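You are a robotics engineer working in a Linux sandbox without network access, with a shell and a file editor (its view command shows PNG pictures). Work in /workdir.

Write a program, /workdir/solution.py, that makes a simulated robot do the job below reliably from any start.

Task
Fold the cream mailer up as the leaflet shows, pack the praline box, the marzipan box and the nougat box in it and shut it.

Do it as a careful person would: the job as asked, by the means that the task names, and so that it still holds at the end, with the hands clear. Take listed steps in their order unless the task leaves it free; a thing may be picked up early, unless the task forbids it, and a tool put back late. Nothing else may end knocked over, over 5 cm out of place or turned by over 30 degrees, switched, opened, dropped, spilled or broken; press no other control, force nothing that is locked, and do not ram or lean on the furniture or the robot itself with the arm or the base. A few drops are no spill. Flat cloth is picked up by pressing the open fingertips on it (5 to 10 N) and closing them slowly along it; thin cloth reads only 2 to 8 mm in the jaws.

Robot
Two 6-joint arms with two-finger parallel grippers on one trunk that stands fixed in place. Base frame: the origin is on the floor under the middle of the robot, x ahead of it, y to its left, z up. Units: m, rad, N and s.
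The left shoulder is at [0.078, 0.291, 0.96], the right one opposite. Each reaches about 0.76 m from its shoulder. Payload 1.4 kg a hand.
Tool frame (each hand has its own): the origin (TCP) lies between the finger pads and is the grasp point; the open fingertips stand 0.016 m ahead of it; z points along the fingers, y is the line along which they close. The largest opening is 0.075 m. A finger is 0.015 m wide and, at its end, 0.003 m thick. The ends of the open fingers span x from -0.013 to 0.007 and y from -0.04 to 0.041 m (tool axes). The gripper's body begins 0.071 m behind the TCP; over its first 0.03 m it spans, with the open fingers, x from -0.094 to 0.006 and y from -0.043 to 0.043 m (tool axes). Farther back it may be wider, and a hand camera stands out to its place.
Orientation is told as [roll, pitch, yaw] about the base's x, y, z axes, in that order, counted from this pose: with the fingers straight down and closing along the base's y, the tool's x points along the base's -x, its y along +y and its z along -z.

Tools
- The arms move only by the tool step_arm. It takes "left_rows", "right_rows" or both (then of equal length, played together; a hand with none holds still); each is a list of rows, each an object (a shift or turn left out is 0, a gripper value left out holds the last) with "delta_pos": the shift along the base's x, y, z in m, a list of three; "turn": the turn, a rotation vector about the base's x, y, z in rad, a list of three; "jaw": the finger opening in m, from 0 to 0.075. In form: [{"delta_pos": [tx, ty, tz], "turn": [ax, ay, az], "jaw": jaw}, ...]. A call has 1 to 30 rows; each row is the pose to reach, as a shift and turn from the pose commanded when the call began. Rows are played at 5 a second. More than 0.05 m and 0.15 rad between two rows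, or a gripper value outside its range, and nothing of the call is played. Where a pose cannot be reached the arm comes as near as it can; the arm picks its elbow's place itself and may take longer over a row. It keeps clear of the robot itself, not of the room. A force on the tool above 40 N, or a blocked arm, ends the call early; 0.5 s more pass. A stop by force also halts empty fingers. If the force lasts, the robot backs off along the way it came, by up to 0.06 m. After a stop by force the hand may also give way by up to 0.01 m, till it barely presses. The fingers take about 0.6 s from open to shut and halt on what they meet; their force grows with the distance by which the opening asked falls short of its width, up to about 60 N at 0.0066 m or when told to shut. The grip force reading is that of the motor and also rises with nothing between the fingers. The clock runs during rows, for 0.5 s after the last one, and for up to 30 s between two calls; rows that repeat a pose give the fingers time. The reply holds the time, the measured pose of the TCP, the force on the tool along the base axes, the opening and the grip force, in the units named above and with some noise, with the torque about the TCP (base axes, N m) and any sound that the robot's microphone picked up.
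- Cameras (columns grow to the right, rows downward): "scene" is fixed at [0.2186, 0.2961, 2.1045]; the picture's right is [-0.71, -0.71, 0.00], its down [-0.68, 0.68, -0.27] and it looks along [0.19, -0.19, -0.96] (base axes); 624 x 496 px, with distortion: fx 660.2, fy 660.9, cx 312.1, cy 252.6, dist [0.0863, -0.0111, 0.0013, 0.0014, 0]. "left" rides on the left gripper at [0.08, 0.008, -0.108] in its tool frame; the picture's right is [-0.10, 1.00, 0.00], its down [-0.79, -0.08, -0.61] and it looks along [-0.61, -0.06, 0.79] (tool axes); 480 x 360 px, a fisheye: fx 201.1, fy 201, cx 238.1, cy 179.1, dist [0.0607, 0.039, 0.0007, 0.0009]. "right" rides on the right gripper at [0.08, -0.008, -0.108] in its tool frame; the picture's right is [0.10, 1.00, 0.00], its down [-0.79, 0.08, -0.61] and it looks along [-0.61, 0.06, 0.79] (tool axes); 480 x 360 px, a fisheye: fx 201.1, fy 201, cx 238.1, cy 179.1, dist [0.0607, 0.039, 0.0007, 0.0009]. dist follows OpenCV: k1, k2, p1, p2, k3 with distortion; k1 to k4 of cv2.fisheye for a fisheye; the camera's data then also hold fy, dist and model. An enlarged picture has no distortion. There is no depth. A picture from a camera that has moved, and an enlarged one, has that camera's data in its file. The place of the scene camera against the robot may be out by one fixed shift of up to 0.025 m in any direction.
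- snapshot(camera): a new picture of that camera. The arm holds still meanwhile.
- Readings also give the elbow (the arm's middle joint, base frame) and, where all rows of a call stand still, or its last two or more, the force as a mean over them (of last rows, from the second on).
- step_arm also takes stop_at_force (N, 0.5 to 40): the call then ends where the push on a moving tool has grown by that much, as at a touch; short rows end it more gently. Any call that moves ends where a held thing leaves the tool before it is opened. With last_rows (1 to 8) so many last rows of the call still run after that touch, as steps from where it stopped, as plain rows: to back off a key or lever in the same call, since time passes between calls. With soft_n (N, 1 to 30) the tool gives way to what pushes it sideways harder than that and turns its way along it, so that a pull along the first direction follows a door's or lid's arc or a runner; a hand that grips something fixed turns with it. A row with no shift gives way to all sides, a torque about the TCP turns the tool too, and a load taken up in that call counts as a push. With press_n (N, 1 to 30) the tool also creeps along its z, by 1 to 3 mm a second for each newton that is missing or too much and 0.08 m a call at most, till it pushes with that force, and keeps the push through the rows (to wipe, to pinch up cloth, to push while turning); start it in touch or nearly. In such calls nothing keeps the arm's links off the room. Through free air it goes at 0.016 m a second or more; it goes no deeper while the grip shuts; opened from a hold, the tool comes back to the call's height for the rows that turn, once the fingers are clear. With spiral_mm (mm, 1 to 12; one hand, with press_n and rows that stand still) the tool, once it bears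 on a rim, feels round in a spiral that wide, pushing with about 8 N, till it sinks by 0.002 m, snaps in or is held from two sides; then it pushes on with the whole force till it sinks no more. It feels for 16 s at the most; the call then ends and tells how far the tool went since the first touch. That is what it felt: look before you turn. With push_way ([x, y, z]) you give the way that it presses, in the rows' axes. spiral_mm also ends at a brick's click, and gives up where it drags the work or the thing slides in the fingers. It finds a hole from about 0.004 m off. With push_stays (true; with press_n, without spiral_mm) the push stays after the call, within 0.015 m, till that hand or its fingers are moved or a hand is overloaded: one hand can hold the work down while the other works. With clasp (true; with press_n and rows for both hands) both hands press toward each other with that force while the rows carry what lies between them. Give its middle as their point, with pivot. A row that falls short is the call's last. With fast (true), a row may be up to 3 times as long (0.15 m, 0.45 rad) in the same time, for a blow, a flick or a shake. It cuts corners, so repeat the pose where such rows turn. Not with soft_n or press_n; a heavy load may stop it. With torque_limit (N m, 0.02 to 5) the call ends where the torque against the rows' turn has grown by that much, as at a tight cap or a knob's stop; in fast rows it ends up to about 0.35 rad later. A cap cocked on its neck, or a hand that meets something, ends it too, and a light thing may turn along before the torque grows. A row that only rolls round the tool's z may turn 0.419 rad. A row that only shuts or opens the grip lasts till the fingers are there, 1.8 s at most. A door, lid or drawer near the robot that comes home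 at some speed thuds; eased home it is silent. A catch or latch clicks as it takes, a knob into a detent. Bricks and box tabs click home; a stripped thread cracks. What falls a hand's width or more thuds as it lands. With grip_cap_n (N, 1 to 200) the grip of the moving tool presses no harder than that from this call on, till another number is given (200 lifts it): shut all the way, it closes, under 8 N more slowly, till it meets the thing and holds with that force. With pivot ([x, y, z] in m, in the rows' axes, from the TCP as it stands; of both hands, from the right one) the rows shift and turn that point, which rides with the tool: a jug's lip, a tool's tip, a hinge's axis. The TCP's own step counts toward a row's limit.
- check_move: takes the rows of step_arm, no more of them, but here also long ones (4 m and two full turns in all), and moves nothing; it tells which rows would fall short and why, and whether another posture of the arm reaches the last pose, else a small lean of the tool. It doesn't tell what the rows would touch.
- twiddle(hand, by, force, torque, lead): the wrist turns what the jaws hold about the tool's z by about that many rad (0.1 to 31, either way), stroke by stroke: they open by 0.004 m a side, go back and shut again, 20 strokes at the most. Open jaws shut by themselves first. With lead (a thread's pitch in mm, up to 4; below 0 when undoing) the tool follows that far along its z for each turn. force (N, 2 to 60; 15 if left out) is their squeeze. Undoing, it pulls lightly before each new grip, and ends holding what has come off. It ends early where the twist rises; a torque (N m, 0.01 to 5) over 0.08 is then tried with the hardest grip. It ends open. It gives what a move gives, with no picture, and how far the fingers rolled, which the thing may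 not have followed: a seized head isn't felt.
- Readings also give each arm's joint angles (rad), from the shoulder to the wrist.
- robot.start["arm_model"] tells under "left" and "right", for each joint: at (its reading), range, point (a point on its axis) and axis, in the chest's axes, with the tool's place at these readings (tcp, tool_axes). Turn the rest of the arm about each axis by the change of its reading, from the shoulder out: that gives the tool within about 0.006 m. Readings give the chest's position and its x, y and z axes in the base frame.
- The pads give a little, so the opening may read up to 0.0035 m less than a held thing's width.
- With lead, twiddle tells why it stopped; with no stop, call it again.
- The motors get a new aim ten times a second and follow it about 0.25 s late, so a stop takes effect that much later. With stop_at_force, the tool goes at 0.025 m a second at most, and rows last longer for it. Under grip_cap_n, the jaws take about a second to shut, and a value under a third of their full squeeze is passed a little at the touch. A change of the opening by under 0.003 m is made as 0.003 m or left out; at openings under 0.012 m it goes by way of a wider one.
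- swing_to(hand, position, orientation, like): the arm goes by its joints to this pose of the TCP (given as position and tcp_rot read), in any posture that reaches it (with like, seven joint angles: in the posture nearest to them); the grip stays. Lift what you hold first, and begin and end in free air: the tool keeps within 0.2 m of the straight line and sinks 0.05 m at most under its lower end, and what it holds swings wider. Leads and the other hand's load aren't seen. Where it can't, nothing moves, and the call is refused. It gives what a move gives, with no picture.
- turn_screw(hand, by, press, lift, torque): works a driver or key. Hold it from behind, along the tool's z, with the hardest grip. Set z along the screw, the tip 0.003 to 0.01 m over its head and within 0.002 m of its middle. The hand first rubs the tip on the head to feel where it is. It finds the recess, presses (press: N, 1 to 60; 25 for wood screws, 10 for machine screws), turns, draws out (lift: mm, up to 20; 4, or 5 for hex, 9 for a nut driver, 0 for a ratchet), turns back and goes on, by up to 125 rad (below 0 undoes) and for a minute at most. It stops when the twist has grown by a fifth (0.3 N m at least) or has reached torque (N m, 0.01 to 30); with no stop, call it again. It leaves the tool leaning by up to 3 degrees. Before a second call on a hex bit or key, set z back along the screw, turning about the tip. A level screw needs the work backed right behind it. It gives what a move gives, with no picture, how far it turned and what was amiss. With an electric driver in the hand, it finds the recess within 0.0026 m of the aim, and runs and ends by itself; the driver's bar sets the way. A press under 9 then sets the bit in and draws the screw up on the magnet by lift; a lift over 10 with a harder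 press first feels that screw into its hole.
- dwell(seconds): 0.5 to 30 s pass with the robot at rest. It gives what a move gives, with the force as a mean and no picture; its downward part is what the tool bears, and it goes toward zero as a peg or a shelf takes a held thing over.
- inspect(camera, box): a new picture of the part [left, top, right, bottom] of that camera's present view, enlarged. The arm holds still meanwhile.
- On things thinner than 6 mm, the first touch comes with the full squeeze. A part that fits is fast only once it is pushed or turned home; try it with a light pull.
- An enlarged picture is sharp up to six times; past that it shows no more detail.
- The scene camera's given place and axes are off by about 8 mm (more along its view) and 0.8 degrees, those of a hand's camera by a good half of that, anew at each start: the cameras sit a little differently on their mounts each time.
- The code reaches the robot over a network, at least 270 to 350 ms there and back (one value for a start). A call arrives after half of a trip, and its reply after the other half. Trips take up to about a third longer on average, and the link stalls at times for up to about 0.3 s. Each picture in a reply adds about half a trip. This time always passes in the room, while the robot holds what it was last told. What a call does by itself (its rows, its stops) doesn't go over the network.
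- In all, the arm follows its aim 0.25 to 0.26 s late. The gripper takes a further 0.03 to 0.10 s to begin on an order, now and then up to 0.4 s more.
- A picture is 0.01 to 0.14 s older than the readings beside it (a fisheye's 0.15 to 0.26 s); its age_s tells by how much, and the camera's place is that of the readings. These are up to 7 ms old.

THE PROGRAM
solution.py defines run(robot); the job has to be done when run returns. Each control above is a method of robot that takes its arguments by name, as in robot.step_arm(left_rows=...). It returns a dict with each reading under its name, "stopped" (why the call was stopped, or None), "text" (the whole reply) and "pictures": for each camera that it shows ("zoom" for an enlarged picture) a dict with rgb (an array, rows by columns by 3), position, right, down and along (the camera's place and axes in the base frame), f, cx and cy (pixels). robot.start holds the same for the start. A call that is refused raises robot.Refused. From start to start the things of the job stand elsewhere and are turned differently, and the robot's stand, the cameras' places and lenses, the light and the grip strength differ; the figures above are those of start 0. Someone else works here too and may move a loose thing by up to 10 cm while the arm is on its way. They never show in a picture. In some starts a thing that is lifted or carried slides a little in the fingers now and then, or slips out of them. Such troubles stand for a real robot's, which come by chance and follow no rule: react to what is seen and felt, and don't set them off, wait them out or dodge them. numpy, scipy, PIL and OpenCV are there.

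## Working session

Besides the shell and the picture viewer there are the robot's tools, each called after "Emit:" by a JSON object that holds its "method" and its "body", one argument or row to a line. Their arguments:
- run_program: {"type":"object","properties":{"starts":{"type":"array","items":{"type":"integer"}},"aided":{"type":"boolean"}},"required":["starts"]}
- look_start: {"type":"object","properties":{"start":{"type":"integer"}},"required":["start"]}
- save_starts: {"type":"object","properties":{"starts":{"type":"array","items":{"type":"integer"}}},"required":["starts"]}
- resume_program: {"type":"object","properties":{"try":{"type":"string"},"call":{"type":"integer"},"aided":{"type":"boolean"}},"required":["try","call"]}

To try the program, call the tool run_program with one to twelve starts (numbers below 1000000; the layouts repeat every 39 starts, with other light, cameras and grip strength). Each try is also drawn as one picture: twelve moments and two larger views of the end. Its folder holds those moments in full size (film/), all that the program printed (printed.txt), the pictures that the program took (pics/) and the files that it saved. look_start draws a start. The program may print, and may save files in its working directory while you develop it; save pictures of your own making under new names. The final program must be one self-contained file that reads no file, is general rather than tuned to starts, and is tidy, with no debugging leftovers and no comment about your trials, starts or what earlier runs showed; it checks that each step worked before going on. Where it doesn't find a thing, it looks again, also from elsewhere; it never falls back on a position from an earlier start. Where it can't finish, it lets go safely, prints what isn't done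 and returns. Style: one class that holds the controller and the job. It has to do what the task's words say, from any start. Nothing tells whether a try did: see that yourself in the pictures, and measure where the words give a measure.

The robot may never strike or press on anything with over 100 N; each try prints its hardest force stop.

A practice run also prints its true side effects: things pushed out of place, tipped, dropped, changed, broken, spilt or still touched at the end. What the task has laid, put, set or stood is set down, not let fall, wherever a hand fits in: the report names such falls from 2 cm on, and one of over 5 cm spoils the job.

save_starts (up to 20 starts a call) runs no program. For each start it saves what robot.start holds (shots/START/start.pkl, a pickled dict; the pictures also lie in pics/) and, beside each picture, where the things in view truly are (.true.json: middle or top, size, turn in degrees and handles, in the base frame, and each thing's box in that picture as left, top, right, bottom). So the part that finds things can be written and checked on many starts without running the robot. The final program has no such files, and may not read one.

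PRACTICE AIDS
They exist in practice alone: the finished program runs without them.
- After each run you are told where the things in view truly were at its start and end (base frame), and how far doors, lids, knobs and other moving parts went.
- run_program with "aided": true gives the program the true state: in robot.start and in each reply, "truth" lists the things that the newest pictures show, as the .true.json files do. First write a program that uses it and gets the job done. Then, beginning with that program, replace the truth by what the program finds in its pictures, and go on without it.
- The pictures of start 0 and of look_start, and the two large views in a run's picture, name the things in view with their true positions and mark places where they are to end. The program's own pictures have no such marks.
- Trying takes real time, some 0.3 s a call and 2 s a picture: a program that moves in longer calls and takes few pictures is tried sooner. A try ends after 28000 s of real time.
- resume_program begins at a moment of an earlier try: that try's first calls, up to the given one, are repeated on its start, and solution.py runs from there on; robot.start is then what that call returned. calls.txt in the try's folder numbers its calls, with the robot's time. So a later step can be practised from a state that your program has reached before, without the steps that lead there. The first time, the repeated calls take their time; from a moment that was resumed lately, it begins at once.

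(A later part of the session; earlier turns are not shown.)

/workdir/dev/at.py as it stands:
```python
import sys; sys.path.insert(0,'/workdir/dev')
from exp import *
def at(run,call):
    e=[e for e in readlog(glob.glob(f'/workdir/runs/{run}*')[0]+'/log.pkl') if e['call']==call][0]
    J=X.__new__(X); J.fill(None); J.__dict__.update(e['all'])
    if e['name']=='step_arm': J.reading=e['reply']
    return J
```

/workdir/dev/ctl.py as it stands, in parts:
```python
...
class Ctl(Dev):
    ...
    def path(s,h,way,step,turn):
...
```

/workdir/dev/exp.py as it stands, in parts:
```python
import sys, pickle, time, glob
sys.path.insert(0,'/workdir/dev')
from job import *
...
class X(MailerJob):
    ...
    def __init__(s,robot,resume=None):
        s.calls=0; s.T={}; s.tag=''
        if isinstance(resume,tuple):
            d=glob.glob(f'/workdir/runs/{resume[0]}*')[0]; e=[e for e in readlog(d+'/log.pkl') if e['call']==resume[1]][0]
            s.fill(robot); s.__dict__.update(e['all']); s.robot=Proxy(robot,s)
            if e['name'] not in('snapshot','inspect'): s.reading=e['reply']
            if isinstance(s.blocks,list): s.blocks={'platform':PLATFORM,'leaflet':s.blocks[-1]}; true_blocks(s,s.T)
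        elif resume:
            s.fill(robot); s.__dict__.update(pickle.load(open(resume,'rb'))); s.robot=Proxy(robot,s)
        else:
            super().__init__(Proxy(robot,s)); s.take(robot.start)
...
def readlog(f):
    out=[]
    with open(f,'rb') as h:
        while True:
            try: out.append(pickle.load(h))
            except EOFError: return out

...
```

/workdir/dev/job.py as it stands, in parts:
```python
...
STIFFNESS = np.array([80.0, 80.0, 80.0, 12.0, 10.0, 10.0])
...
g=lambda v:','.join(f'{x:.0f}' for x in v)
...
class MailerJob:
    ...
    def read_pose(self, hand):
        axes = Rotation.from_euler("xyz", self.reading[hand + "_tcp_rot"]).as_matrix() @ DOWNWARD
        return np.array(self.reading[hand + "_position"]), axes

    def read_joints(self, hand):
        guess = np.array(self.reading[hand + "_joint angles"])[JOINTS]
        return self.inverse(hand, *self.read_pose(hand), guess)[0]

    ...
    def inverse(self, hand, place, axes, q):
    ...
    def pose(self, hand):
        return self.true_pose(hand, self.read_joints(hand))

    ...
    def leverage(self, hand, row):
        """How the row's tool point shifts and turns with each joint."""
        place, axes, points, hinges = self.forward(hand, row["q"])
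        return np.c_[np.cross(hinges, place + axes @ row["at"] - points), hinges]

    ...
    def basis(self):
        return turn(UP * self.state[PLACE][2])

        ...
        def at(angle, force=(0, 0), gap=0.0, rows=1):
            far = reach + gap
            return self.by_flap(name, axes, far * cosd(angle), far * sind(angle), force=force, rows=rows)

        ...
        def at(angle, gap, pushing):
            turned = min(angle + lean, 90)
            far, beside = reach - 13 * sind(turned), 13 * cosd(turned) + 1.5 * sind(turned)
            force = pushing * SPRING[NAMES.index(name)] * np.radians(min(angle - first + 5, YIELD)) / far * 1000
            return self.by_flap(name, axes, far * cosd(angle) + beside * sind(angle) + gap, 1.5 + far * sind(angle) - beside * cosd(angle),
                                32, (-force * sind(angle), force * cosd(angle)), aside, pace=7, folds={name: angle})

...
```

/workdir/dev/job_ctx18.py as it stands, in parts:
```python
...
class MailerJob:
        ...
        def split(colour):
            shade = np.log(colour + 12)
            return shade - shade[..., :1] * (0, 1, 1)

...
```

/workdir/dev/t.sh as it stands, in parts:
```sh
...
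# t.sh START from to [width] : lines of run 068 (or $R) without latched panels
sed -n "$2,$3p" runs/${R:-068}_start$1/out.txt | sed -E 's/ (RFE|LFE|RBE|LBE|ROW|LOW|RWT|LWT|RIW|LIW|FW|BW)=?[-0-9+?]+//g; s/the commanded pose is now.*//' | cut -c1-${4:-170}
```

```bash
cd /workdir && cat > dev/stops.py <<'E'
import sys; sys.path.insert(0,'/workdir/dev')
from exp import *
import re
for d in sorted(glob.glob(f'/workdir/runs/{sys.argv[1]}_*')):
    seen=''; o=[]
    for e in readlog(d+'/log.pkl'):
        t=e['reply'].get('text',''); m=re.findall(r'stops so far.*',t); st=e['reply'].get('stopped')
        if m and m[0]!=seen: seen=m[0]; o.append(f"#{e['call']}({e['name']},{e['tag'][:22]}) {m[0]}")
        if st: o.append(f"#{e['call']}({e['tag'][:22]}) "+re.sub(r'stopped in row|; the comm.*|the held thing|the tool| hand','',st)[:50])
        for k in re.findall(r'(thud|crack|out of reach)',t)[:1]: o.append(f"#{e['call']} {k}")
    print(d.split('_')[-1],'; '.join(o))
E
python3 dev/stops.py 068 | cut -c1-900
```

```text
start0 #267(packing the praline bo)  9 (right):  left ; #293(packing the praline bo)  7 (right):  left 
start12 #299(step_arm,rolling the right side) stops so far: 1, the hardest at 53 N; #299(rolling the right side)  4 (right): the force on  passed its limit at 53 N
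start15 
start19 
start24 
start28 #197(step_arm,rolling the right side) stops so far: 1, the hardest at 116 N; #197(rolling the right side)  4 (right): the force on  passed its limit at 116 
start3 
start33 #385(packing the marzipan b)  6 (right):  left 
start37 #193(step_arm,rolling the right side) stops so far: 1, the hardest at 58 N; #193(rolling the right side)  4 (right): the force on  passed its limit at 58 N
start5 #504(shutting the lid)  7 (left):  left 
start7 
start9 
```

```bash
cd /workdir && for a in "28 186 198" "37 183 194"; do set -- $a; echo "## $1"; python3 dev/log.py 068_start$1 $2 $3 r 2>&1 | sed -E 's/ (LFE|LBE|LOW|LWT|LIW|LLW|TF|L)=[-0-9?]+//g' | cut -c1-175; done; grep -n "rolling the right" -A12 runs/068_start28/out.txt | sed -E 's/ (LFE|LBE|LOW|LWT|LIW|LLW|TF|L)=?[-0-9+?]+//g' | cut -c1-200 | head -30
```

```text
## 28
187  r=158,-23,244 e=-2,2,-1 F=2,-1,2 ft=1,-2,-1 w=75  395,193,-91 tilt9 RBE=85 BW=90 RFE=82 RLW=7 FW=86
188  r=158,-23,244 e=-2,2,-1 F=2,-1,2 ft=1,-1,1 w=75  396,193,-91 tilt8 RBE=85 BW=90 RFE=82 RLW=7 FW=86
189  r=251,-15,49 e=1,-0,-1 F=1,-1,0 ft=-0,0,-1 w=0  396,193,-91 tilt8 RBE=85 BW=90 RFE=82 RLW=7 FW=86
190  r=233,-14,30 e=1,1,-0 F=-3,1,-2 ft=-1,2,-2 w=0  396,193,-91 tilt8 RBE=85 BW=90 RFE=82 RLW=7 FW=86
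191  r=201,-14,27 e=2,1,-1 F=-4,1,-3 ft=-2,1,-2 w=0  396,193,-91 tilt8 RBE=85 BW=90 RFE=82 RLW=7 FW=86
192  r=201,-14,32 e=0,1,0 F=3,-2,4 ft=0,-2,3 w=0  393,198,-90 RBE=85 ROW=12 BW=90 RWT=8 RIW=7 RFE=82 RLW=7 FW=87
193  r=63,-15,106 e=1,-0,1 F=-3,1,-3 ft=-5,3,-2 w=50  393,198,-90 RBE=90 ROW=90 BW=88 RWT=24 RIW=13 RFE=90 RLW=7 FW=87
194  r=61,-12,30 e=-2,3,6 F=1,-0,-3 ft=3,-2,-2 w=35  393,198,-90 RBE=90 ROW=90 BW=88 RWT=98 RIW=56 RFE=90 RLW=7 FW=87
195  r=84,-13,27 e=-1,2,16 F=-1,2,-13 ft=-5,3,-12 w=9  393,197,-90 RBE=90 ROW=90 BW=86 RWT=70 RIW=110 RFE=90 RLW=7 FW=86
196  r=86,-14,22 e=1,1,16 F=-2,2,-27 ft=-3,3,-26 w=9  393,197,-90 RBE=90 ROW=90 BW=86 RWT=79 RIW=102 RFE=90 RLW=7 FW=87
197  r=87,-15,8 e=5,25,-77 F=6,-10,30 ft=0,0,-3 w=16 STOP 393,197,-90 RBE=90 ROW=90 BW=87 RWT=81 RIW=99 RFE=90 RLW=7 FW=87
## 37
183  r=157,-34,249 e=-1,1,1 F=1,-1,1 ft=0,-3,-1 w=75  393,120,-90 tilt10 FW=86 RFE=84 BW=92 RBE=90 RLW=10
184  r=157,-34,249 e=-1,1,1 F=1,-1,1 ft=0,-2,-0 w=75  393,119,-90 tilt9 FW=86 RFE=84 BW=92 RBE=90 RLW=10
185  r=250,-17,49 e=-0,-2,-1 F=1,-1,1 ft=-0,0,-1 w=0  392,119,-90 tilt9 FW=86 RFE=84 BW=92 RBE=90 RLW=10
186  r=232,-15,29 e=0,0,-1 F=-3,1,-2 ft=-1,0,-1 w=0  392,119,-90 tilt9 FW=86 RFE=84 BW=92 RBE=90 RLW=10
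187  r=200,-15,27 e=1,-0,-1 F=-3,1,-2 ft=-1,1,-2 w=0  392,119,-90 tilt9 FW=86 RFE=84 BW=92 RBE=90 RLW=10
188  r=202,-15,34 e=0,0,2 F=2,-1,3 ft=2,0,2 w=0  389,122,-89 FW=87 RFE=84 RIW=8 ROW=13 RWT=8 BW=92 RBE=90 RLW=10
189  r=64,-14,106 e=3,1,1 F=-5,2,-5 ft=-5,2,-4 w=50  390,122,-88 FW=87 RFE=90 RIW=12 ROW=90 RWT=26 BW=77 RBE=90 RLW=132
190  r=66,-14,24 e=2,1,1 F=1,0,-3 ft=-1,2,-2 w=35  390,121,-89 FW=87 RFE=89 RIW=100 ROW=89 RWT=61 BW=80 RBE=89 RLW=68
191  r=87,-14,20 e=2,1,9 F=-2,3,-14 ft=-2,3,-15 w=8  390,121,-89 FW=87 RFE=90 RIW=118 ROW=90 RWT=61 BW=80 RBE=90 RLW=74
192  r=91,-18,13 e=6,-3,7 F=-2,3,-28 ft=-3,4,-27 w=8  390,121,-89 FW=86 RFE=90 RIW=118 ROW=90 RWT=61 BW=81 RBE=90 RLW=74
193  r=89,-16,10 e=7,24,-75 F=10,-22,48 ft=-1,0,-2 w=16 STOP 391,121,-89 FW=86 RFE=90 RIW=120 ROW=90 RWT=60 BW=81 RBE=90 RLW=68
44:== #177 606s rolling the right side up
45-swing back 91,16,39 91,16,39
46-#179 r fit85 395,191,-91 e5,2,0 RBE85-2 BW80-0 RFE82-2 FW86-1
47-#183 peak 98 622s r=122,72,111 e=-0,0,1 r=0 F=0.7,0.1,0.2 w=0   | 395,191,-91 RBE=85 BW=92 RFE=82? RLW=10 FW=86
48-#186 r fit84 395,191,-91 e5,4,1 RBE85-1 BW91-1 RFE82-0 RLW7+0? FW86+0
49-roll (-15, -15, 28)
50-#191 peak  649s r=201,-14,27 e=2,1,-1 r=0 F=-1.1,-0.1,-0.4 w=0   | 396,193,-91 tilt8 RBE=85 BW=90 RFE=82 RLW=7? FW=86
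51-#194 peak 90,88,72 662s r=61,-12,30 e=-2,3,6 r=1 F=0.7,0.5,-4.3 w=35   | 393,198,-90 RBE=90 ROW=90 BW=88 RWT=98 RIW=56 RFE=90 RLW=7 FW=87
52-#195 peak  666s r=84,-13,27 e=-1,2,16 r=1 F=-1.7,1.2,-12.3 w=9   | 393,197,-90 RBE=90 ROW=90 BW=86 RWT=70 RIW=110 RFE=90 RLW=7 FW=86
53-#196 peak  671s r=86,-14,22 e=1,1,16 r=1 F=-1.6,1.2,-25.0 w=9   | 393,197,-90 RBE=90 ROW=90 BW=86 RWT=79 RIW=102 RFE=90 RLW=7 FW=87
54:Setback in rolling the right side up: stopped in row 4 (right hand): the force on the tool passed its limit at 116 N (the readings are from after the stop); the commanded pose is now the measured o
55-#211 rl fit76 393,197,-90 e7,2,0 RBE90-7 ROW90-1 BW88+0? RWT81-6 RIW99+13 RFE90-8 RLW7-1 FW87+0?
56-== #211 701s holding the front wall for the right side
57-side [395. 110. -90.] [ -51.3 -103.9    0. ] [0.7 0.7 0. ]
58-#213 l fit65 393,197,-90 e3,1,-1 RBE90-7? ROW90-2? BW88-2 RWT81-6 RIW99+13? RFE90-8 RLW7-2? FW87+6
59-#223 r fit70 388,111,-90 e5,0,0 tilt2 RBE90-8? ROW90-1? BW88+0 RWT81-6 RIW98+13 RFE90-7 RLW7-3? FW90-1
60-== #223 737s pressing the right side home
61-#228 lr fit83 387,110,-90 e6,3,0 RLW7-3
62-== #228 747s holding the front wall for the left side
63-side [395. 110. -90.] [  43.3 -101.8    0. ] [-0.6  0.8  0. ]
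64-#230 r fit72 387,110,-90 e3,3,0 RLW7-2
65-#235 l fit86 388,110,-90 e5,3,-0 tilt2 RLW7-2
66-== #235 768s turning the left front ear in
```

```bash
cd /workdir && f(){ sed -n "$2,$3p" runs/068_start$1/out.txt | sed -E 's/ (LFE|LOW|LWT|LIW|LLW|TF)=?[-0-9+?]+//g; s/the commanded pose is now.*//; s/ r=[0-9]+ F/ F/' | cut -c1-165; }; echo "## 9"; f 9 15 62; echo "## 37"; f 37 13 53
```

```text
## 9
== #99 264s raising the back wall
back 162.0 [109.4 196.6   0. ] [-1.  -0.1  0. ] [  0. -42.   4.]
#103 r fit85 320,291,-108 e-1,-3,-0 RLW47-1
#108 peak 162,-62,-15,-75,-75 305s r=108,-14,120 e=-1,-2,19 F=-12.9,-0.6,-14.3 w=2   | 318,292,-109 BW=143 L=-41 RLW=-16 RBE=-17
#110 peak 162,-62,-15,-75,-75 337s r=107,-15,119 e=-1,-4,18 F=-12.3,-0.3,-14.2 w=2   | 318,293,-109 BW=144 L=-42 RLW=-16 RBE=-22
#116 l fit70 374,198,-89 e1,1,-0 BW76+11 LBE-10-12? L-16-15 RBE-10-7
crease [395. 200. -92.] 67.5 [-65. -82.   4.] [-38.3 -33.3  86.2]
#120 peak 68 381s r=111,-112,195 e=0,1,-7 F=6.0,-4.9,3.5 w=2   | 347,189,-94 tilt53 FW=53 BW=93 LBE=-10 L=-19 RLW=-4 RBE=-10
#127 lr fit88 377,196,-87 e-2,2,0 FW21-2? BW80+2? LBE-10-2 L-19-3 RBE-10-1
== #127 403s raising the front wall
#129 r fit44 377,196,-87 e-4,2,-1 FW21+0? BW80+2 LBE-10-1? L-19-1 RBE-10+6
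  tight way right 107.0
#137 rl fit83 416,200,-90 e-0,1,0 FW21-1? BW79+1? LBE-10-1 L-18-2 RBE-10+5
front [0.4 0.9 0. ] 76 112 hold [ 64. -22.   4.] [ 38.9 -16.9  90.6]
#141 l fit70 416,200,-90 e1,0,0 FW21-1 BW79-1 LBE-10-1? L-18-2 RBE-10+5
#143 peak 76 460s l=-29,-74,48 e=1,-7,-2 F=0.0,3.4,0.3 w=32   | 416,200,-90 FW=70 BW=79 LBE=-10 L=-18? RBE=-10
#148 peak  479s l=-29,-35,42 e=1,-1,2 F=-0.3,0.0,-4.5 w=3   | 417,199,-90 FW=118 BW=73 LBE=-10 L=-20 RBE=-10?
#154 lr fit79 419,201,-90 e-1,2,0 FW64-0? BW73+0? LBE-10-1 L-20-1 RBE-10+5
== #154 495s holding the front wall for the right side
side [395. 110. -90.] [ -43.3 -101.8    0. ] [0.6 0.8 0. ]
#156 l fit68 419,201,-90 e-1,1,0 FW64+5 BW73-1 LBE-10-0 L-20+3 RBE-10+5?
#163 r fit82 403,117,-88 e-1,-1,-0 FW87+1 BW70-0 LBE-10-1 L-22+0 RBE-10+4?
== #163 530s turning the right front ear in
swing right front ear 62,-37,69 62,-37,69 64,-19,75 79,0,62 78,18,60 78,18,60 78,18,60 78,18,60
#165 r fit51 403,117,-88 e-2,-0,-1 FW87-1 BW70+1 LBE-10-1 L-22+3? RBE-10+4?
#172 peak 156 558s r=51,-38,33 e=1,-1,-3 F=-0.7,-0.4,-0.2 w=0   | 403,116,-88 FW=87 RFE=156 BW=70 LBE=-10 L=-22? RBE=-10
#175 r fit82 403,116,-88 e-2,0,-0 FW87+1 RFE83-0 BW70-0 LBE-10-2 L-22-0 RBE-10+4?
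== #175 568s turning the right back ear in
swing right back ear 47,-0,88 64,-0,77 64,-0,77 64,-19,75 64,-19,75 64,-19,75 62,-37,69 62,-37,69
#177 r fit82 403,116,-88 e-3,-2,-1 FW87-2 RFE83-1? BW70-0 LBE-10-2 L-22+2? RBE-10+1
#186 peak 156,70 597s r=59,65,44 e=10,20,4 F=-9.7,-3.1,-8.6 w=0   | 399,125,-85 FW=89 RFE=83 BW=97 LBE=-10 L=-17 RLW=-58 RBE=19
#189 r fit77 392,117,-90 e-2,1,1 FW88-3 RFE83-2 BW82-1 LBE-10-1 L-20+0 RLW-18+15? RBE10-0?
== #189 606s turning the right back ear in
swing right back ear 47,-0,88 64,19,75 64,0,77 64,-19,75 64,-19,75 64,-19,75 62,-37,69 62,-37,69
#191 r fit74 392,117,-89 e-2,-2,-1 FW88-2 RFE83-2? BW82-1 LBE-10-1 L-20-1? RLW-18+15 RBE10+1
#196 peak 156,77 629s r=50,40,37 e=0,-0,-1 F=-0.1,0.4,-0.0 w=0   | 392,117,-89 FW=88 RFE=83 BW=65 LBE=-10? L=-20 RLW=-18 RBE=152
#199 r fit83 393,117,-89 e-2,-0,-0 FW88+1 RFE83-1 BW65+2 LBE-10-2 L-20-3 RLW-18+15? RBE79-1
== #199 638s rolling the right side up
swing back 84,-48,24 91,-16,39 91,-0,41
#201 r fit53 393,117,-89 e-3,-2,0 FW88+1 RFE83-1 BW65-0 LBE-10-2 L-20+0? RLW-18+15 RBE79-2
#204 peak 98 657s r=123,65,112 e=-0,-0,-2 F=-1.3,0.6,0.4 w=0   | 395,117,-88 tilt1 FW=89 RFE=83 BW=93 LBE=-10 L=-20? RLW=9 RBE=79
#207 r fit86 395,117,-88 e-2,1,-0 FW88+1 RFE83+0 BW82+0 LBE-10-1 L-19-1 RLW-6+10? RBE79-1
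roll (-5, -15, 20)
#214 peak  688s r=202,-12,17 e=3,-7,-3 F=-0.4,0.6,0.4 w=0   | 394,117,-89 tilt6 FW=88 RFE=83 BW=82 LBE=-10 L=-19? RLW=-6? RBE=79
#217 peak 90,88,72 702s r=63,-4,28 e=0,1,5 F=0.8,0.5,-3.1 w=35   | 395,116,-89 FW=89 RFE=89 ROW=88 BW=79 RWT=69 LBE=-10? L=-19? RLW=-6 RBE=89 RIW=82
#218 peak  706s r=89,-5,24 e=4,1,13 F=-1.9,1.4,-11.5 w=8   | 395,116,-88 FW=89 RFE=90 ROW=90 BW=80 RWT=65 LBE=-10? L=-19? RLW=-6 RBE=90 RIW=115
#219 peak  710s r=91,-8,19 e=5,-3,13 F=-1.9,1.7,-26.1 w=8   | 395,116,-88 FW=89 RFE=90 ROW=90 BW=81 RWT=65 LBE=-10? L=-19? RLW=-6 RBE=90 RIW=115
#222 r fit60 395,116,-89 e-1,-8,0 FW89+1 RFE86-3 ROW58-3? BW81+2 RWT38+4? LBE-10-2 L-20-0 RLW-6+9? RBE81-3? RIW68-5
## 37
== #79 221s raising the back wall
back 162.0 [114.5 159.    0. ] [-0.9 -0.4  0. ] [-30. -34.   4.]
#83 r fit92 335,201,-110 e10,-7,-0 RLW49-1
#88 peak 162,-62,-15,-75,-75 262s r=113,-6,74 e=-0,-2,10 F=-10.1,-0.5,-17.7 w=2   | 333,204,-110 BW=151 L=-51 RBE=-44 RLW=-15
#90 peak 162,-62,-15,-75,-75 294s r=113,-8,69 e=-0,-4,5 F=-7.3,-0.1,-16.0 w=2   | 333,204,-110 BW=156 L=-56 RBE=-64 RLW=-16
#96 l fit96 396,206,-88 e11,-9,-1 BW86+1 LBE-36+1? L-26-2 RBE-36-0
crease [420. 200. -92.] 75.0 [-65. -82.   4.] [ 19.9 -49.6  84.5]
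#100 peak 75 337s r=122,-82,172 e=7,31,12 F=4.5,-11.2,3.9 w=2  ['the left forearm leant on something, up to 10 N'] | 371,189,-96 tilt53 FW=52 BW=71 LBE=-36? L=10 RBE
#108 lr fit94 394,204,-87 e9,-7,-1 FW20-2? BW78+2? LBE-36+0 L-8-4 RBE-35+1?
== #108 362s raising the front wall
front [0.3 1.  0. ] 76 118 hold [ 64. -22.   4.] [ 54.2 -16.4  82.4]
#112 l fit78 396,207,-87 e11,-8,-2 FW20-1 BW80+0 LBE-36+1? L-7-0 RBE-35-1
#114 peak 76 389s l=-31,-74,47 e=-1,-7,-3 F=-0.1,3.2,1.4 w=33   | 397,207,-89 FW=67 BW=80 LBE=-36? L=-7? RBE=-35
#119 peak  406s l=-31,-41,46 e=-1,1,2 F=0.2,-0.3,-5.2 w=3   | 399,208,-88 FW=105 BW=80 LBE=-36 L=-7 RBE=-35?
#126 lr fit89 399,208,-89 e10,-7,-1 FW56-3? BW80+1? LBE-36+1 L-7-2 RBE-35+1?
== #126 424s holding the front wall for the right side
#129 l fit82 399,208,-89 e12,-7,-1 FW56+2 BW80-1 LBE-36-0? L-7+1 RBE-35-1
#137 lr fit86 401,110,-99 e10,-8,-1 FW58-0? BW80+0? LBE-35+1? L-7-1 RBE-35+1
side [395. 110. -90.] [ -51.3 -103.9    0. ] [0.7 0.7 0. ]
#139 l fit83 401,110,-99 e9,-9,-1 FW58+0 BW80+1 LBE-35+1 L-7-1 RBE-35+1?
#148 r fit95 393,118,-90 e8,-6,-0 FW86+0 BW80+0 LBE-35+1 L-6-1 RBE-35+1?
== #148 520s turning the right front ear in
swing right front ear 62,-37,69 62,-37,69 64,-19,75 79,0,62 78,18,60 78,18,60 78,18,60 78,18,60
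#150 r fit78 393,118,-90 e6,-6,-1 FW86-1 BW80-0 LBE-35+1 L-6-1? RBE-35+4?
#155 peak 156 544s r=47,-36,37 e=-2,0,1 F=0.2,-0.6,0.2 w=0   | 393,118,-89 FW=86 RFE=158 BW=80 LBE=-35 L=-6? RBE=-35
#158 r fit93 393,118,-89 e8,-6,-1 FW86+0 RFE84-4 BW80-0 LBE-35+1 L-6-1 RBE-35+1?
== #158 554s turning the right back ear in
swing right back ear 64,19,75 64,19,75 64,19,75 64,19,75 62,-37,69 64,-19,75 64,-19,75 62,-37,69 62,-37,69
#161 r fit87 393,118,-89 e6,-7,-1 FW86-0 RFE84-2? BW80+0 LBE-35+2 L-6+4? RBE-35+1
#169 peak 156,77 585s r=49,40,38 e=-0,-1,-1 F=-0.4,1.1,0.4 w=0   | 392,118,-90 FW=85 RFE=84 BW=80 LBE=-35? L=-6 RBE=162
#172 r fit90 393,118,-90 e7,-6,-0 FW85+0 RFE84-3 BW80-2 LBE-35+2 L-6+3 RBE90-2
== #172 594s rolling the right side up
swing back 91,16,39 91,16,39
#174 r fit69 393,118,-90 e8,-7,-1 FW85-1 RFE84-4 BW80+0 LBE-35+1 L-6+3? RBE90-2
#179 peak 98 613s r=123,48,121 e=-0,-1,3 F=0.2,0.3,0.8 w=0   | 393,118,-89 FW=86 RFE=84 BW=92 LBE=-35? L=-3 RBE=90 RLW=12
#182 r fit93 393,118,-89 e8,-6,-1 FW86+0 RFE84-3 BW92-1 LBE-35+1 RBE90-3 RLW10+0?
roll (-15, -29, 28)
#187 peak  640s r=200,-15,27 e=1,-0,-1 F=-0.7,-0.0,-0.6 w=0   | 392,119,-90 tilt9 FW=86 RFE=84 BW=92 LBE=-35 L=-3? RBE=90? RLW=10?
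#190 peak 90,88,72 654s r=66,-14,24 e=2,1,1 F=1.2,-0.0,-1.1 w=35   | 390,121,-89 FW=87 RFE=89 RIW=100 ROW=89 RWT=61 BW=80 LBE=-35? L=-3? RBE=89 RLW=68
#191 peak  657s r=87,-14,20 e=2,1,9 F=-1.5,1.5,-10.0 w=8   | 390,121,-89 FW=87 RFE=90 RIW=118 ROW=90 RWT=61 BW=80 LBE=-35? L=-3? RBE=90 RLW=74
#192 peak  662s r=91,-18,13 e=6,-3,7 F=-1.5,1.7,-23.8 w=8   | 390,121,-89 FW=86 RFE=90 RIW=118 ROW=90 RWT=61 BW=81 LBE=-35? L=-3? RBE=90 RLW=74
```

```bash
cd /workdir && sed -n 112,140p dev/job.py; sed -n 1687,1766p dev/job.py; for s in 0 5 7 9 12 15 19 24 28 33 37; do echo -n "$s: "; grep -h "^back \|peak 162\|peak 98\|peak 90,88,72" runs/068_start$s/out.txt | head -5 | sed -E 's/^back [0-9.]+ (\[[^]]*\]).*/\1/; s/.*peak 162.*F=([^ ]*) .*(BW=[0-9]+).*/F\1 \2/; s/.*peak 98.*(BW=[0-9]+).*/nudge \1/; s/.*peak 90,88,72.*\|(.*)/roll\1/' | sed -E 's/ (LFE|LOW|LWT|LIW|LLW|TF|LBE|FW|RFE|ROW)=[-0-9+?]+//g; s/ [0-9]+,[0-9]+,-[0-9]+//' | tr '\n' ';' | cut -c1-220; echo; done
```

```text
def make_panels():
    """The blank in mm, u to the right and v toward the lid: parent, hinge point, hinge axis, outline."""
    def whole(half):
        return half + [(-u, v) for u, v in half[::-1]]

    notch = [(11 * cosd(a), -117.8 + 11 * sind(a)) for a in (0, 30, 60)]
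    tuck = [(73.5, 221.2), (73.5, 258.4), (71.8, 266.6), (67, 273.9), (59.6, 278.8), (51.3, 280.4)]
    ear = [(85, 57.8), (133.1, 57.8), (137.2, 62), (137.2, 100), (111.7, 114.3), (85, 115.6)]
    outer = [(88.3, 54.3), (95, 56), (153, 56), (153, -56), (95, -56), (88.3, -54.3)]
    top = [(151.3, 52), (158.1, 52), (158.1, -52), (151.3, -52)]
    inner = [(158.1, 51.6), (221.7, 48.6), (221.7, -48.6), (158.1, -51.6)]
    wing = [(77, 120.6), (85.7, 121.8), (95, 125.2), (105.2, 131.6), (115.6, 141.5), (125, 153),
            (132.9, 165.3), (132.9, 197.3), (77, 217.3)]
    panels = {
        "floor": (None, (0, 0), (1, 0), whole([(88.3, -54), (88.3, 54)])),
        "front": ("floor", (0, -54), (-1, 0), whole([(86.7, -54), (86.7, -117.8)] + notch)),
        "back": ("floor", (0, 54), (1, 0), whole([(86.7, 54), (86.7, 118)])),
        "lid": ("back", (0, 117.4), (1, 0), whole([(78.7, 117.4), (78.7, 222.8)])),
        "tuck": ("lid", (0, 221.2), (1, 0), whole(tuck)),
    }
    for s, side in ((1, "right"), (-1, "left")):
        for name, parent, hinge, outline, flip in (
                ("front ear", "front", 85, ear, -1), ("back ear", "back", 85, ear, 1),
                ("outer", "floor", 88.3, outer, 1), ("top", side + " outer", 151.3, top, 1),
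                ("inner", side + " top", 158.1, inner, 1), ("wing", "lid", 77, wing, 1)):
            panels[side + " " + name] = (parent, (s * hinge, 0), (0, -s), [(s * u, flip * v) for u, v in outline])
    return panels


    def plan_back(self):
        """The pinch on the right wing that leads the back wall farthest over, its course, and the left hand's hold."""
        name, ears = "right wing", [side + " back ear" for side in HANDS]
        stops = [{"back": back, "lid": lid, name: wing} | dict.fromkeys(ears, min(ear, self.fold(ears[0]), 0))
                 for back, lid, wing, ear in BACK_COURSE if back > self.fold("back") + 15]
        path = self.course(*stops, step=7)
        scenes, found = [self.scene(folds) for folds in path], []
        for grasp in self.pinches(name):
            aims = [self.on_panel(name, grasp, scenes[0], OPEN, back) for back in (0, 0.022, 0.045)]
            spares, bodies = self.rehearse("right", aims + [self.on_panel(name, grasp, scene, 0.003) for scene in scenes])
            if len(spares) > 3 and path[len(spares) - 4]["back"] > 152:
                found.append((len(spares) - 3, min(spares[:-1]) + np.mean(spares), grasp, bodies))
        if not found:
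            raise Setback("the right hand cannot lead the back wall over")
        count, _, grasp, bodies = max(found, key=lambda way: way[:2])
        return grasp, path[:count], self.find_hold("left", bodies, scenes[:count:3] + [scenes[count - 1]], FLOOR_SPOTS, 12)

    def raise_back(self):
        """Lead the back wall far over by the wing, with the lid kept up, so that it springs back to upright."""
        grasp, path, hold = self.arrange(self.plan_back, self.flat_places)
        print('back', path[-1]['back'], grasp[0] * 1000, grasp[1][:, 2], self.local(hold['point']))
        self.press("left", hold)
        self.pinch("right", "right wing", grasp)
        self.lead("right", path, 5, 1, lambda folds: np.interp(folds["back"], (126, 136), (0, 12)))
        self.peak("right", "", path[-1])
        if self.pose("right")[0][2] - self.true_pose("right", self.last["right"]["q"])[0][2] > 0.005:
            self.lead("right", self.course({"back": self.fold("back")}), 5, 1, lambda folds: 18)
        self.reading = self.robot.dwell(seconds=28)
        self.peak("right", "", path[-1])
        self.relax("right")
        self.set_folds({side + " back ear": self.rests[side + " back ear"] for side in HANDS})
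        self.let_go("left")
        self.park("left")
        if self.fold("front") < 20:
            return self.crease_front()
        self.release("right")

    def plan_crease(self, grasp):
        """Aims that swing the floor up by the wing about the front wall's crease, and the left hand's hold on that wall."""
        angles = np.linspace(0, 75, 11)
        aims = [self.on_panel("right wing", grasp, self.scene({"front": a}, tip=("front", a)), 0.003) for a in angles]
        bodies = self.rehearse("right", aims)[1]
        if len(bodies) < 10:
            raise Setback("the floor cannot be swung up")
        aims = aims[:len(bodies)]
        spots = [(u, v) for u in (-40, -65, -15) for v in (-72, -82)]
        return aims, angles[len(aims) - 1], self.find_hold("left", bodies, [aim["scene"] for aim in aims[::3] + aims[4:]], spots, 16)

    def crease_front(self):
        """Hold the front wall down and swing the floor up by the wing, so that the wall stays a little raised."""
        def plan(start):
            tipped = [self.scene({"front": a}, tip=("front", a)) for a in (0, 35, 68)]
            grasp = self.held["right"][1] if self.held else self.plan_grip("right", "right wing", start, tipped, [])
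            self.last["right"] = dict(q=self.joints_at("right", self.on_panel("right wing", grasp, tipped[0])), jaw=0.003)
            self.plan_crease(grasp)
            self.set_folds({"front": 31})
            self.plan_push()
            return grasp

        def plan_from_here():
            start = self.scene({})
            return self.suppose(self.places_near(0.42, 0.2, -92, 0.095), lambda: plan(start))

        place, grasp = plan_from_here() if self.held else self.arrange(plan_from_here, lambda: self.places_near(0.42, 0.2, -92, 0.095))
        if not self.held:
            self.pinch("right", "right wing", grasp)
        self.tow("right", place)
        self.look()
        aims, peak, hold = self.insist(self.plan_crease, self.held["right"][1])
        print('crease', place * [1000, 1000, 57.3], peak, self.local(hold['point']),-100*hold['axes'][:,2]@self.basis())
        self.press("left", hold)
        aims = [dict(aim, jaw=0.0, load=np.r_[aim["scene"][0][0][:, 2] * 3 * i / 10, 0, 0, 0]) for i, aim in enumerate(aims)]
        self.move({"right": aims + [dict(aims[-1], rows=10)]}, 12)
        self.peak("right", "front", {"front": peak})
        self.set_folds(self.at_rest([{"front": peak}]))
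        self.move({"right": [dict(aim, load=np.zeros(6)) for aim in aims[:3:-1]]}, 15)
        self.move({"right": [dict(aims[0], load=np.zeros(6))],
                   "left": [dict(point=hold["point"] + step) for step in ((0, 0, 0.005), (-0.02, 0, 0.07))]}, 15)
        self.release("right")

0: [114.5 159.    0. ];F-9.0,0.4,-16.1 BW=153;F-6.3,0.7,-14.6 BW=158;nudge BW=92;roll RWT=98 RIW=52 RBE=90 BW=91 L=-30? RLW=7;

5: [114.5 159.    0. ];F-8.7,-0.0,-17.4 BW=154;F-5.9,0.2,-15.4 BW=159;nudge BW=92;roll BW=91 L=-28 RBE=90 RLW=7 RWT=98 RIW=54;

7: [114.5 159.    0. ];F-8.1,0.2,-16.5 BW=152;F-5.4,0.4,-14.8 BW=158;nudge BW=92;roll BW=89 L=-28 RLW=5 RBE=89 RWT=98 RIW=52;

9: [109.4 196.6   0. ];F-12.9,-0.6,-14.3 BW=143;F-12.3,-0.3,-14.2 BW=144;nudge BW=93;roll BW=79 RWT=69 L=-19? RLW=-6 RBE=89 RIW=82;

12: [113.6 171.3   0. ];F-9.3,0.4,-15.9 BW=145;F-8.9,0.6,-15.7 BW=148;nudge BW=70;roll RWT=56 RIW=92 BW=75 RBE=89 L=-22? RLW=-32;

15: [113.1 184.8   0. ];F-10.7,0.0,-14.3 BW=145;F-9.7,0.3,-14.2 BW=147;nudge BW=92;roll BW=83 RBE=90 L=-23? RLW=6 RWT=87 RIW=66;

19: [114.5 159.    0. ];F-10.4,0.4,-17.1 BW=150;F-7.3,0.7,-15.4 BW=157;nudge BW=90;roll BW=89 RWT=98 RIW=55 L=-30? RBE=89 RLW=10;

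24: [113.1 184.8   0. ];F-9.6,0.0,-16.9 BW=146;F-9.3,0.2,-16.8 BW=147;nudge BW=91;nudge BW=92;

28: [114.2 172.8   0. ];F-10.0,0.1,-17.3 BW=149;F-5.9,0.6,-14.9 BW=157;nudge BW=92;roll RBE=90 BW=88 RWT=98 RIW=56 RLW=7 L=-28?;

33: [113.1 184.8   0. ];F-10.2,0.2,-17.2 BW=146;F-9.7,0.4,-17.3 BW=147;nudge BW=93;roll BW=81 L=-20? RLW=-12? RBE=89 RWT=75 RIW=82;

37: [114.5 159.    0. ];F-10.1,-0.5,-17.7 BW=151;F-7.3,-0.1,-16.0 BW=156;nudge BW=92;roll RIW=100 RWT=61 BW=80 L=-3? RBE=89 RLW=68;
```

```bash
cd /workdir && sed -n 1303,1453p dev/job.py; cat > /tmp/c.py <<'E'
import sys; sys.path.insert(0,'/workdir/dev')
from at import *
import re
for s in (0,37,28,19,12,15,24,9):
    c=[int(m) for m in re.findall(r'#(\d+) peak 162',open(f'/workdir/runs/068_start{s}/out.txt').read())][1]
    J=at(f'068_start{s}/'[:-1]+'',c-1) if s not in (0,) or 1 else None
    h='right'; row=J.last[h]; q=J.read_joints(h); d=J.inverse(h,*J.sent[h],q)[0]-q; L=J.leverage(h,dict(row,q=q))
    W=np.linalg.solve(L,d*STIFFNESS); raw=L@row['load']/STIFFNESS
    print(s,'want',g(row['load'][:3]@J.basis()),g(row['load'][3:]@J.basis()*100),'raw',g(raw*1000),'d',g(d*1000),'W',g(W[:3]@J.basis()),g(W[3:]@J.basis()*100),'z',g(J.pose(h)[1][:,2]@J.basis()*100),'gap',round(np.linalg.norm(J.sent[h][0]-J.read_pose(h)[0])*1000),J.T['cream mailer back wall']['now'])
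E
sed -i "s#glob.glob(f'/workdir/runs/{run}\*')\[0\]#sorted(glob.glob(f'/workdir/runs/{run}*'))[0]#" dev/at.py dev/replay.py; python3 /tmp/c.py
```

```text
    def effort(self, name, aim, folds, rests, press):
        """The force and torque at a pinch that hold the creases bent and press the floor on the table."""
        (rots, shifts), point, rows, wanted = aim["scene"], aim["point"], [], []
        for k in np.flatnonzero(CARRIES[1:, NAMES.index(name)]) + 1:
            hinge, axis = rots[k] @ HINGES[k] + shifts[k], rots[k] @ AXES[k]
            rows.append(np.r_[np.cross(axis, point - hinge), axis] / 0.01)
            bent = folds.get(NAMES[k], self.fold(NAMES[k])) - rests.get(NAMES[k], self.rests[NAMES[k]])
            wanted.append(SPRING[k] * np.radians(np.clip(bent, -YIELD, YIELD)) / 0.01)
        on_floor = np.block([[rots[0].T, np.zeros((3, 3))], [np.cross(rots[0].T, point - shifts[0]), rots[0].T]])
        spread = np.array([2, 2, 2, 0.25, 0.5, 0.15])
        rows = np.r_[rows, on_floor / spread[:, None], np.eye(6)[3:] / 0.4]
        return np.linalg.lstsq(rows, np.r_[wanted, 0, 0, -press / spread[2], np.zeros(6)])[0]

    @staticmethod
    def grasp(spot, into, side):
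        """A pinch on the flat blank: the fingertips' spot and the tool's axes."""
        across = side * np.cross(UP, into)
        return np.array(spot), np.c_[across, np.cross(into, across), into]

    def pinches(self, name):
        """Ways to pinch a panel."""
        if name == "lid":
            for s, angle, v, side in product((1, -1), (0, 6, 12, 24, 36), (0.161, 0.169, 0.177), (1, -1)):
                yield self.grasp((s * 0.068, v, 0), (-s * cosd(angle), -sind(angle), 0), side)
            return
        _, hinge, axis, outline = PANELS[name]
        outline, mask = np.array(outline) / 1000, MASKS[NAMES.index(name)]
        centre, out = (outline.min(0) + outline.max(0)) / 2, np.array([-axis[1], axis[0]])
        for angle in np.arange(-105, 106, 7.5):
            into = -turn(UP * np.radians(angle)) @ np.r_[out, 0]
            across = np.cross(UP, into)
            for share in (0, -0.14, 0.14, -0.28, 0.28):
                line = centre + across[:2] * share * np.ptp(outline @ across[:2]) - np.outer(np.arange(120) / 1000, into[:2])
                spot = line[np.argmin(covered(mask, line))] + 0.021 * into[:2]
                if covered(mask, spot + 0.008 * BALL[:, :2]).all() and (spot - np.array(hinge) / 1000) @ out > 0.018:
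                    yield from (self.grasp(np.r_[spot, 0], into, side) for side in (1, -1))

    @staticmethod
    def on_panel(name, grasp, scene, jaw=0.0, back=0.0, **more):
        """An aim that rides with a panel, `back` behind the grasp along the fingers."""
        (spot, grip), rot, shift = grasp, scene[0][NAMES.index(name)], scene[1][NAMES.index(name)]
        return dict(point=rot @ (spot - back * grip[:, 2]) + shift, axes=rot @ grip, at=TIP, jaw=jaw, scene=scene,
                    touch=dict.fromkeys([name] + [side + " wing" for side in HANDS if name == "lid"], 72), **more)

    def find_hold(self, hand, bodies, scenes, spots, force):
        """The aim for pressing the card down with the shut fingers, clear of the other arm's way."""
        other, best = cKDTree(np.concatenate(bodies + [self.obstacle(OTHER[hand]).data])), (-np.inf, None)
        for spot in spots:
            touch = {name: 14 for name, mask in zip(NAMES, MASKS) if covered(mask, np.array(spot) / 1000 + 0.02 * BALL[:, :2]).any()}
            touch["table"] = 14
            point = self.world(np.r_[spot, 4.0])
            away = (point - self.chain[hand]["points"][0])[:2]
            for way in HOLD_WAYS:
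                cost = np.linalg.norm(np.subtract(spot, spots[0])) / 8 + max(0, np.hypot(*way[1:]) - 12) / 2.5
                axes = self.basis() @ self.attitude(*way)
                if 12 - cost <= best[0] or np.linalg.norm(away - 0.2 * axes[:2, 2]) > 0.52:
                    continue
                aim = dict(point=point, axes=axes, at=TIP, jaw=0.0, touch=touch, load=np.r_[-force * UP, 0, 0, 0])
                aims = [dict(aim, scene=scene) for scene in scenes[::-1]] + [dict(aim, point=point + h * UP, scene=scenes[0]) for h in (0.02, 0.05)]
                spares = self.rehearse(hand, aims, other, best[0] + cost)[0]
                if len(spares) == len(aims) and (spare := min(*spares, other.query(self.sent_body(hand, aim))[0].min() * 1000 - 22)) > 0:
                    best = max(best, (spare - cost, aim), key=lambda way: way[0])
        if best[1] is None:
            raise Setback(f"the {hand} hand finds no spot to hold the mailer down")
        return best[1]

    def press(self, hand, aim):
        self.go_to(hand, dict(aim, point=aim["point"] + 0.05 * UP, load=np.zeros(6)))
        self.move({hand: self.landing(aim)}, 15)

    @staticmethod
    def landing(aim):
        """Aims that set the fingertips down first and only then bear on them."""
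        on = dict(aim, point=aim["point"] - 0.003 * UP, load=np.zeros(6))
        return [dict(on, point=aim["point"] + 0.01 * UP), dict(on, pace=4), dict(on, rows=2), dict(aim, rows=2), dict(aim, rows=2)]

    def let_go(self, *hands):
        """Take pressing fingers off the card."""
        tips = {hand: place + axes @ TIP for hand in hands for place, axes in [self.pose(hand)]}
        self.move({hand: [dict(point=tip + 0.004 * UP), dict(point=tip + 0.05 * UP)] for hand, tip in tips.items()}, 15)

    def plan_grip(self, hand, name, start, scenes, bodies):
        """The roomiest pinch on this panel that the hand can keep through the scenes, clear of the other arm's way."""
        other, best = cKDTree(np.concatenate(bodies + [np.zeros((1, 3))])), (0.0, None)
        for grasp in self.pinches(name):
            spares, bodies = self.rehearse(hand, [self.on_panel(name, grasp, scene, 0.003) for scene in scenes], other)
            come = len(spares) == len(scenes) and self.bodies(hand, [self.on_panel(name, grasp, start, OPEN, back) for back in (0, 0.022, self.clear_of(name))])
            if come:
                best = max(best, (min(come[0], *spares) + 300 * min(0.065, other.query(bodies[0])[0].min()), grasp), key=lambda way: way[0])
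        if best[1] is None:
            raise Setback(f"the {hand} hand cannot take the {name}")
        return best[1]

    @staticmethod
    def clear_of(name):
        """How far behind a pinch the fingers are clear of the card."""
        return 0.085 if name == "lid" else 0.045

    def pinch(self, hand, name, grasp):
        self.go_to(hand, self.on_panel(name, grasp, self.scene({}), OPEN, self.clear_of(name)))
        self.glance(hand)
        scene = self.scene({})
        self.steer(hand, [self.on_panel(name, grasp, scene, OPEN, back) for back in (self.clear_of(name), 0)], pace=12)
        self.held[hand] = name, grasp
        self.move({hand: [self.on_panel(name, grasp, scene, 0.008, rows=3, ease=True), self.on_panel(name, grasp, scene, rows=5)]}, trimmed=True)
        self.check_pinch(hand)

    def gripping(self, hand):
        return self.reading[hand + "_width"] > 0.001

    def check_pinch(self, hand):
        if not self.gripping(hand):
            raise Setback(f"the {hand} hand does not have the {self.held[hand][0]}")

    def holding(self, hand, scene, press=0.0, **more):
        return self.on_panel(*self.held[hand], scene, load=np.r_[-press * UP, 0, 0, 0], **more)

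    def lead(self, hand, path, press=0.0, stay=0, heave=lambda folds: 0.0):
        """Lead the creases by the pinched panel along the course, as far as the hand reaches, and stay for so many seconds.

        press is the force on the floor, heave gives a downward force that the creases take on top of their own."""
        (name, grasp), aims = self.held[hand], []
        for count, folds in enumerate(path, 1):
            aim = self.on_panel(name, grasp, self.scene(folds), folds=folds)
            aims.append(dict(aim, load=self.effort(name, aim, folds, self.at_rest(path[:count]), press) - heave(folds) * np.r_[UP, 0, 0, 0]))
        aims[1:] = takewhile(lambda aim: self.joints_for(hand, aim["point"] - aim["axes"] @ TIP, aim["axes"], self.last[hand]["q"])[1], aims[1:])
        self.move({hand: aims + [dict(aims[-1], rows=2 + 5 * stay)]}, 10)
        self.rests.update(self.at_rest(path[:len(aims)]))
        self.check_pinch(hand)

    def sprung(self):
        """Where the creases that a hand holds would rest without it."""
        return {name: self.rests[name] for name, led in zip(NAMES, self.led()) if led}

    def relax(self, hand):
        self.lead(hand, self.course(self.sprung()))

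    def tow(self, hand, goal):
        """Draw the mailer over the table by the pinched panel."""
        places = self.route(goal)
        aims = [self.on_panel(*self.held[hand], self.scene({}, place), load=self.last[hand]["load"]) for place in places]
        self.move({hand: aims + [dict(aims[-1], rows=2)]}, 15)
        self.state[PLACE] = places[-1]
        self.check_pinch(hand)

    def release(self, hand):
        (name, grasp), scene = self.held.pop(hand), self.scene({})
        self.move({hand: [self.on_panel(name, grasp, scene, OPEN, rows=4), self.on_panel(name, grasp, scene, OPEN, self.clear_of(name))]}, 12)

    # ---- moving the mailer ----

0 want -0,-0,-22 -12,-20,5 raw 2,127,82,384,67,30 d 3,70,10,185,68,10 W -11,3,-15 -29,-81,51 z -90,-21,-39 gap 78 156.0
37 want -0,-0,-22 -12,-20,5 raw 2,122,79,383,67,27 d 6,65,12,192,56,-7 W -10,2,-14 -1,-102,56 z -90,-20,-38 gap 77 153.2
28 want -0,-0,-22 -13,-20,4 raw 2,124,83,399,49,31 d 3,65,10,195,55,4 W -11,2,-13 -6,-120,38 z -90,-20,-38 gap 78 152.7
19 want -0,-0,-22 -12,-20,5 raw 2,129,84,404,47,34 d 4,73,5,191,57,-7 W -14,3,-16 -8,-81,50 z -90,-21,-37 gap 80 152.6
12 want -0,-0,-22 -13,-19,4 raw 2,127,79,401,52,37 d 3,78,6,212,66,2 W -13,4,-18 -36,-10,83 z -94,-24,-24 gap 84 146.7
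15 want -0,-0,-22 -13,-19,4 raw 1,133,88,426,30,36 d 4,75,12,189,55,-7 W -12,2,-16 -18,41,36 z -94,-24,-25 gap 82 146.4
24 want -0,-0,-22 -13,-19,4 raw 2,126,81,407,50,32 d 4,67,2,227,51,-3 W -14,4,-13 -13,-158,103 z -94,-23,-24 gap 82 146.4
9 want -0,-0,-22 -14,-18,4 raw 1,145,92,453,5,39 d 6,74,5,223,38,-6 W -15,1,-14 -5,-11,51 z -96,-26,-11 gap 91 143.3
```

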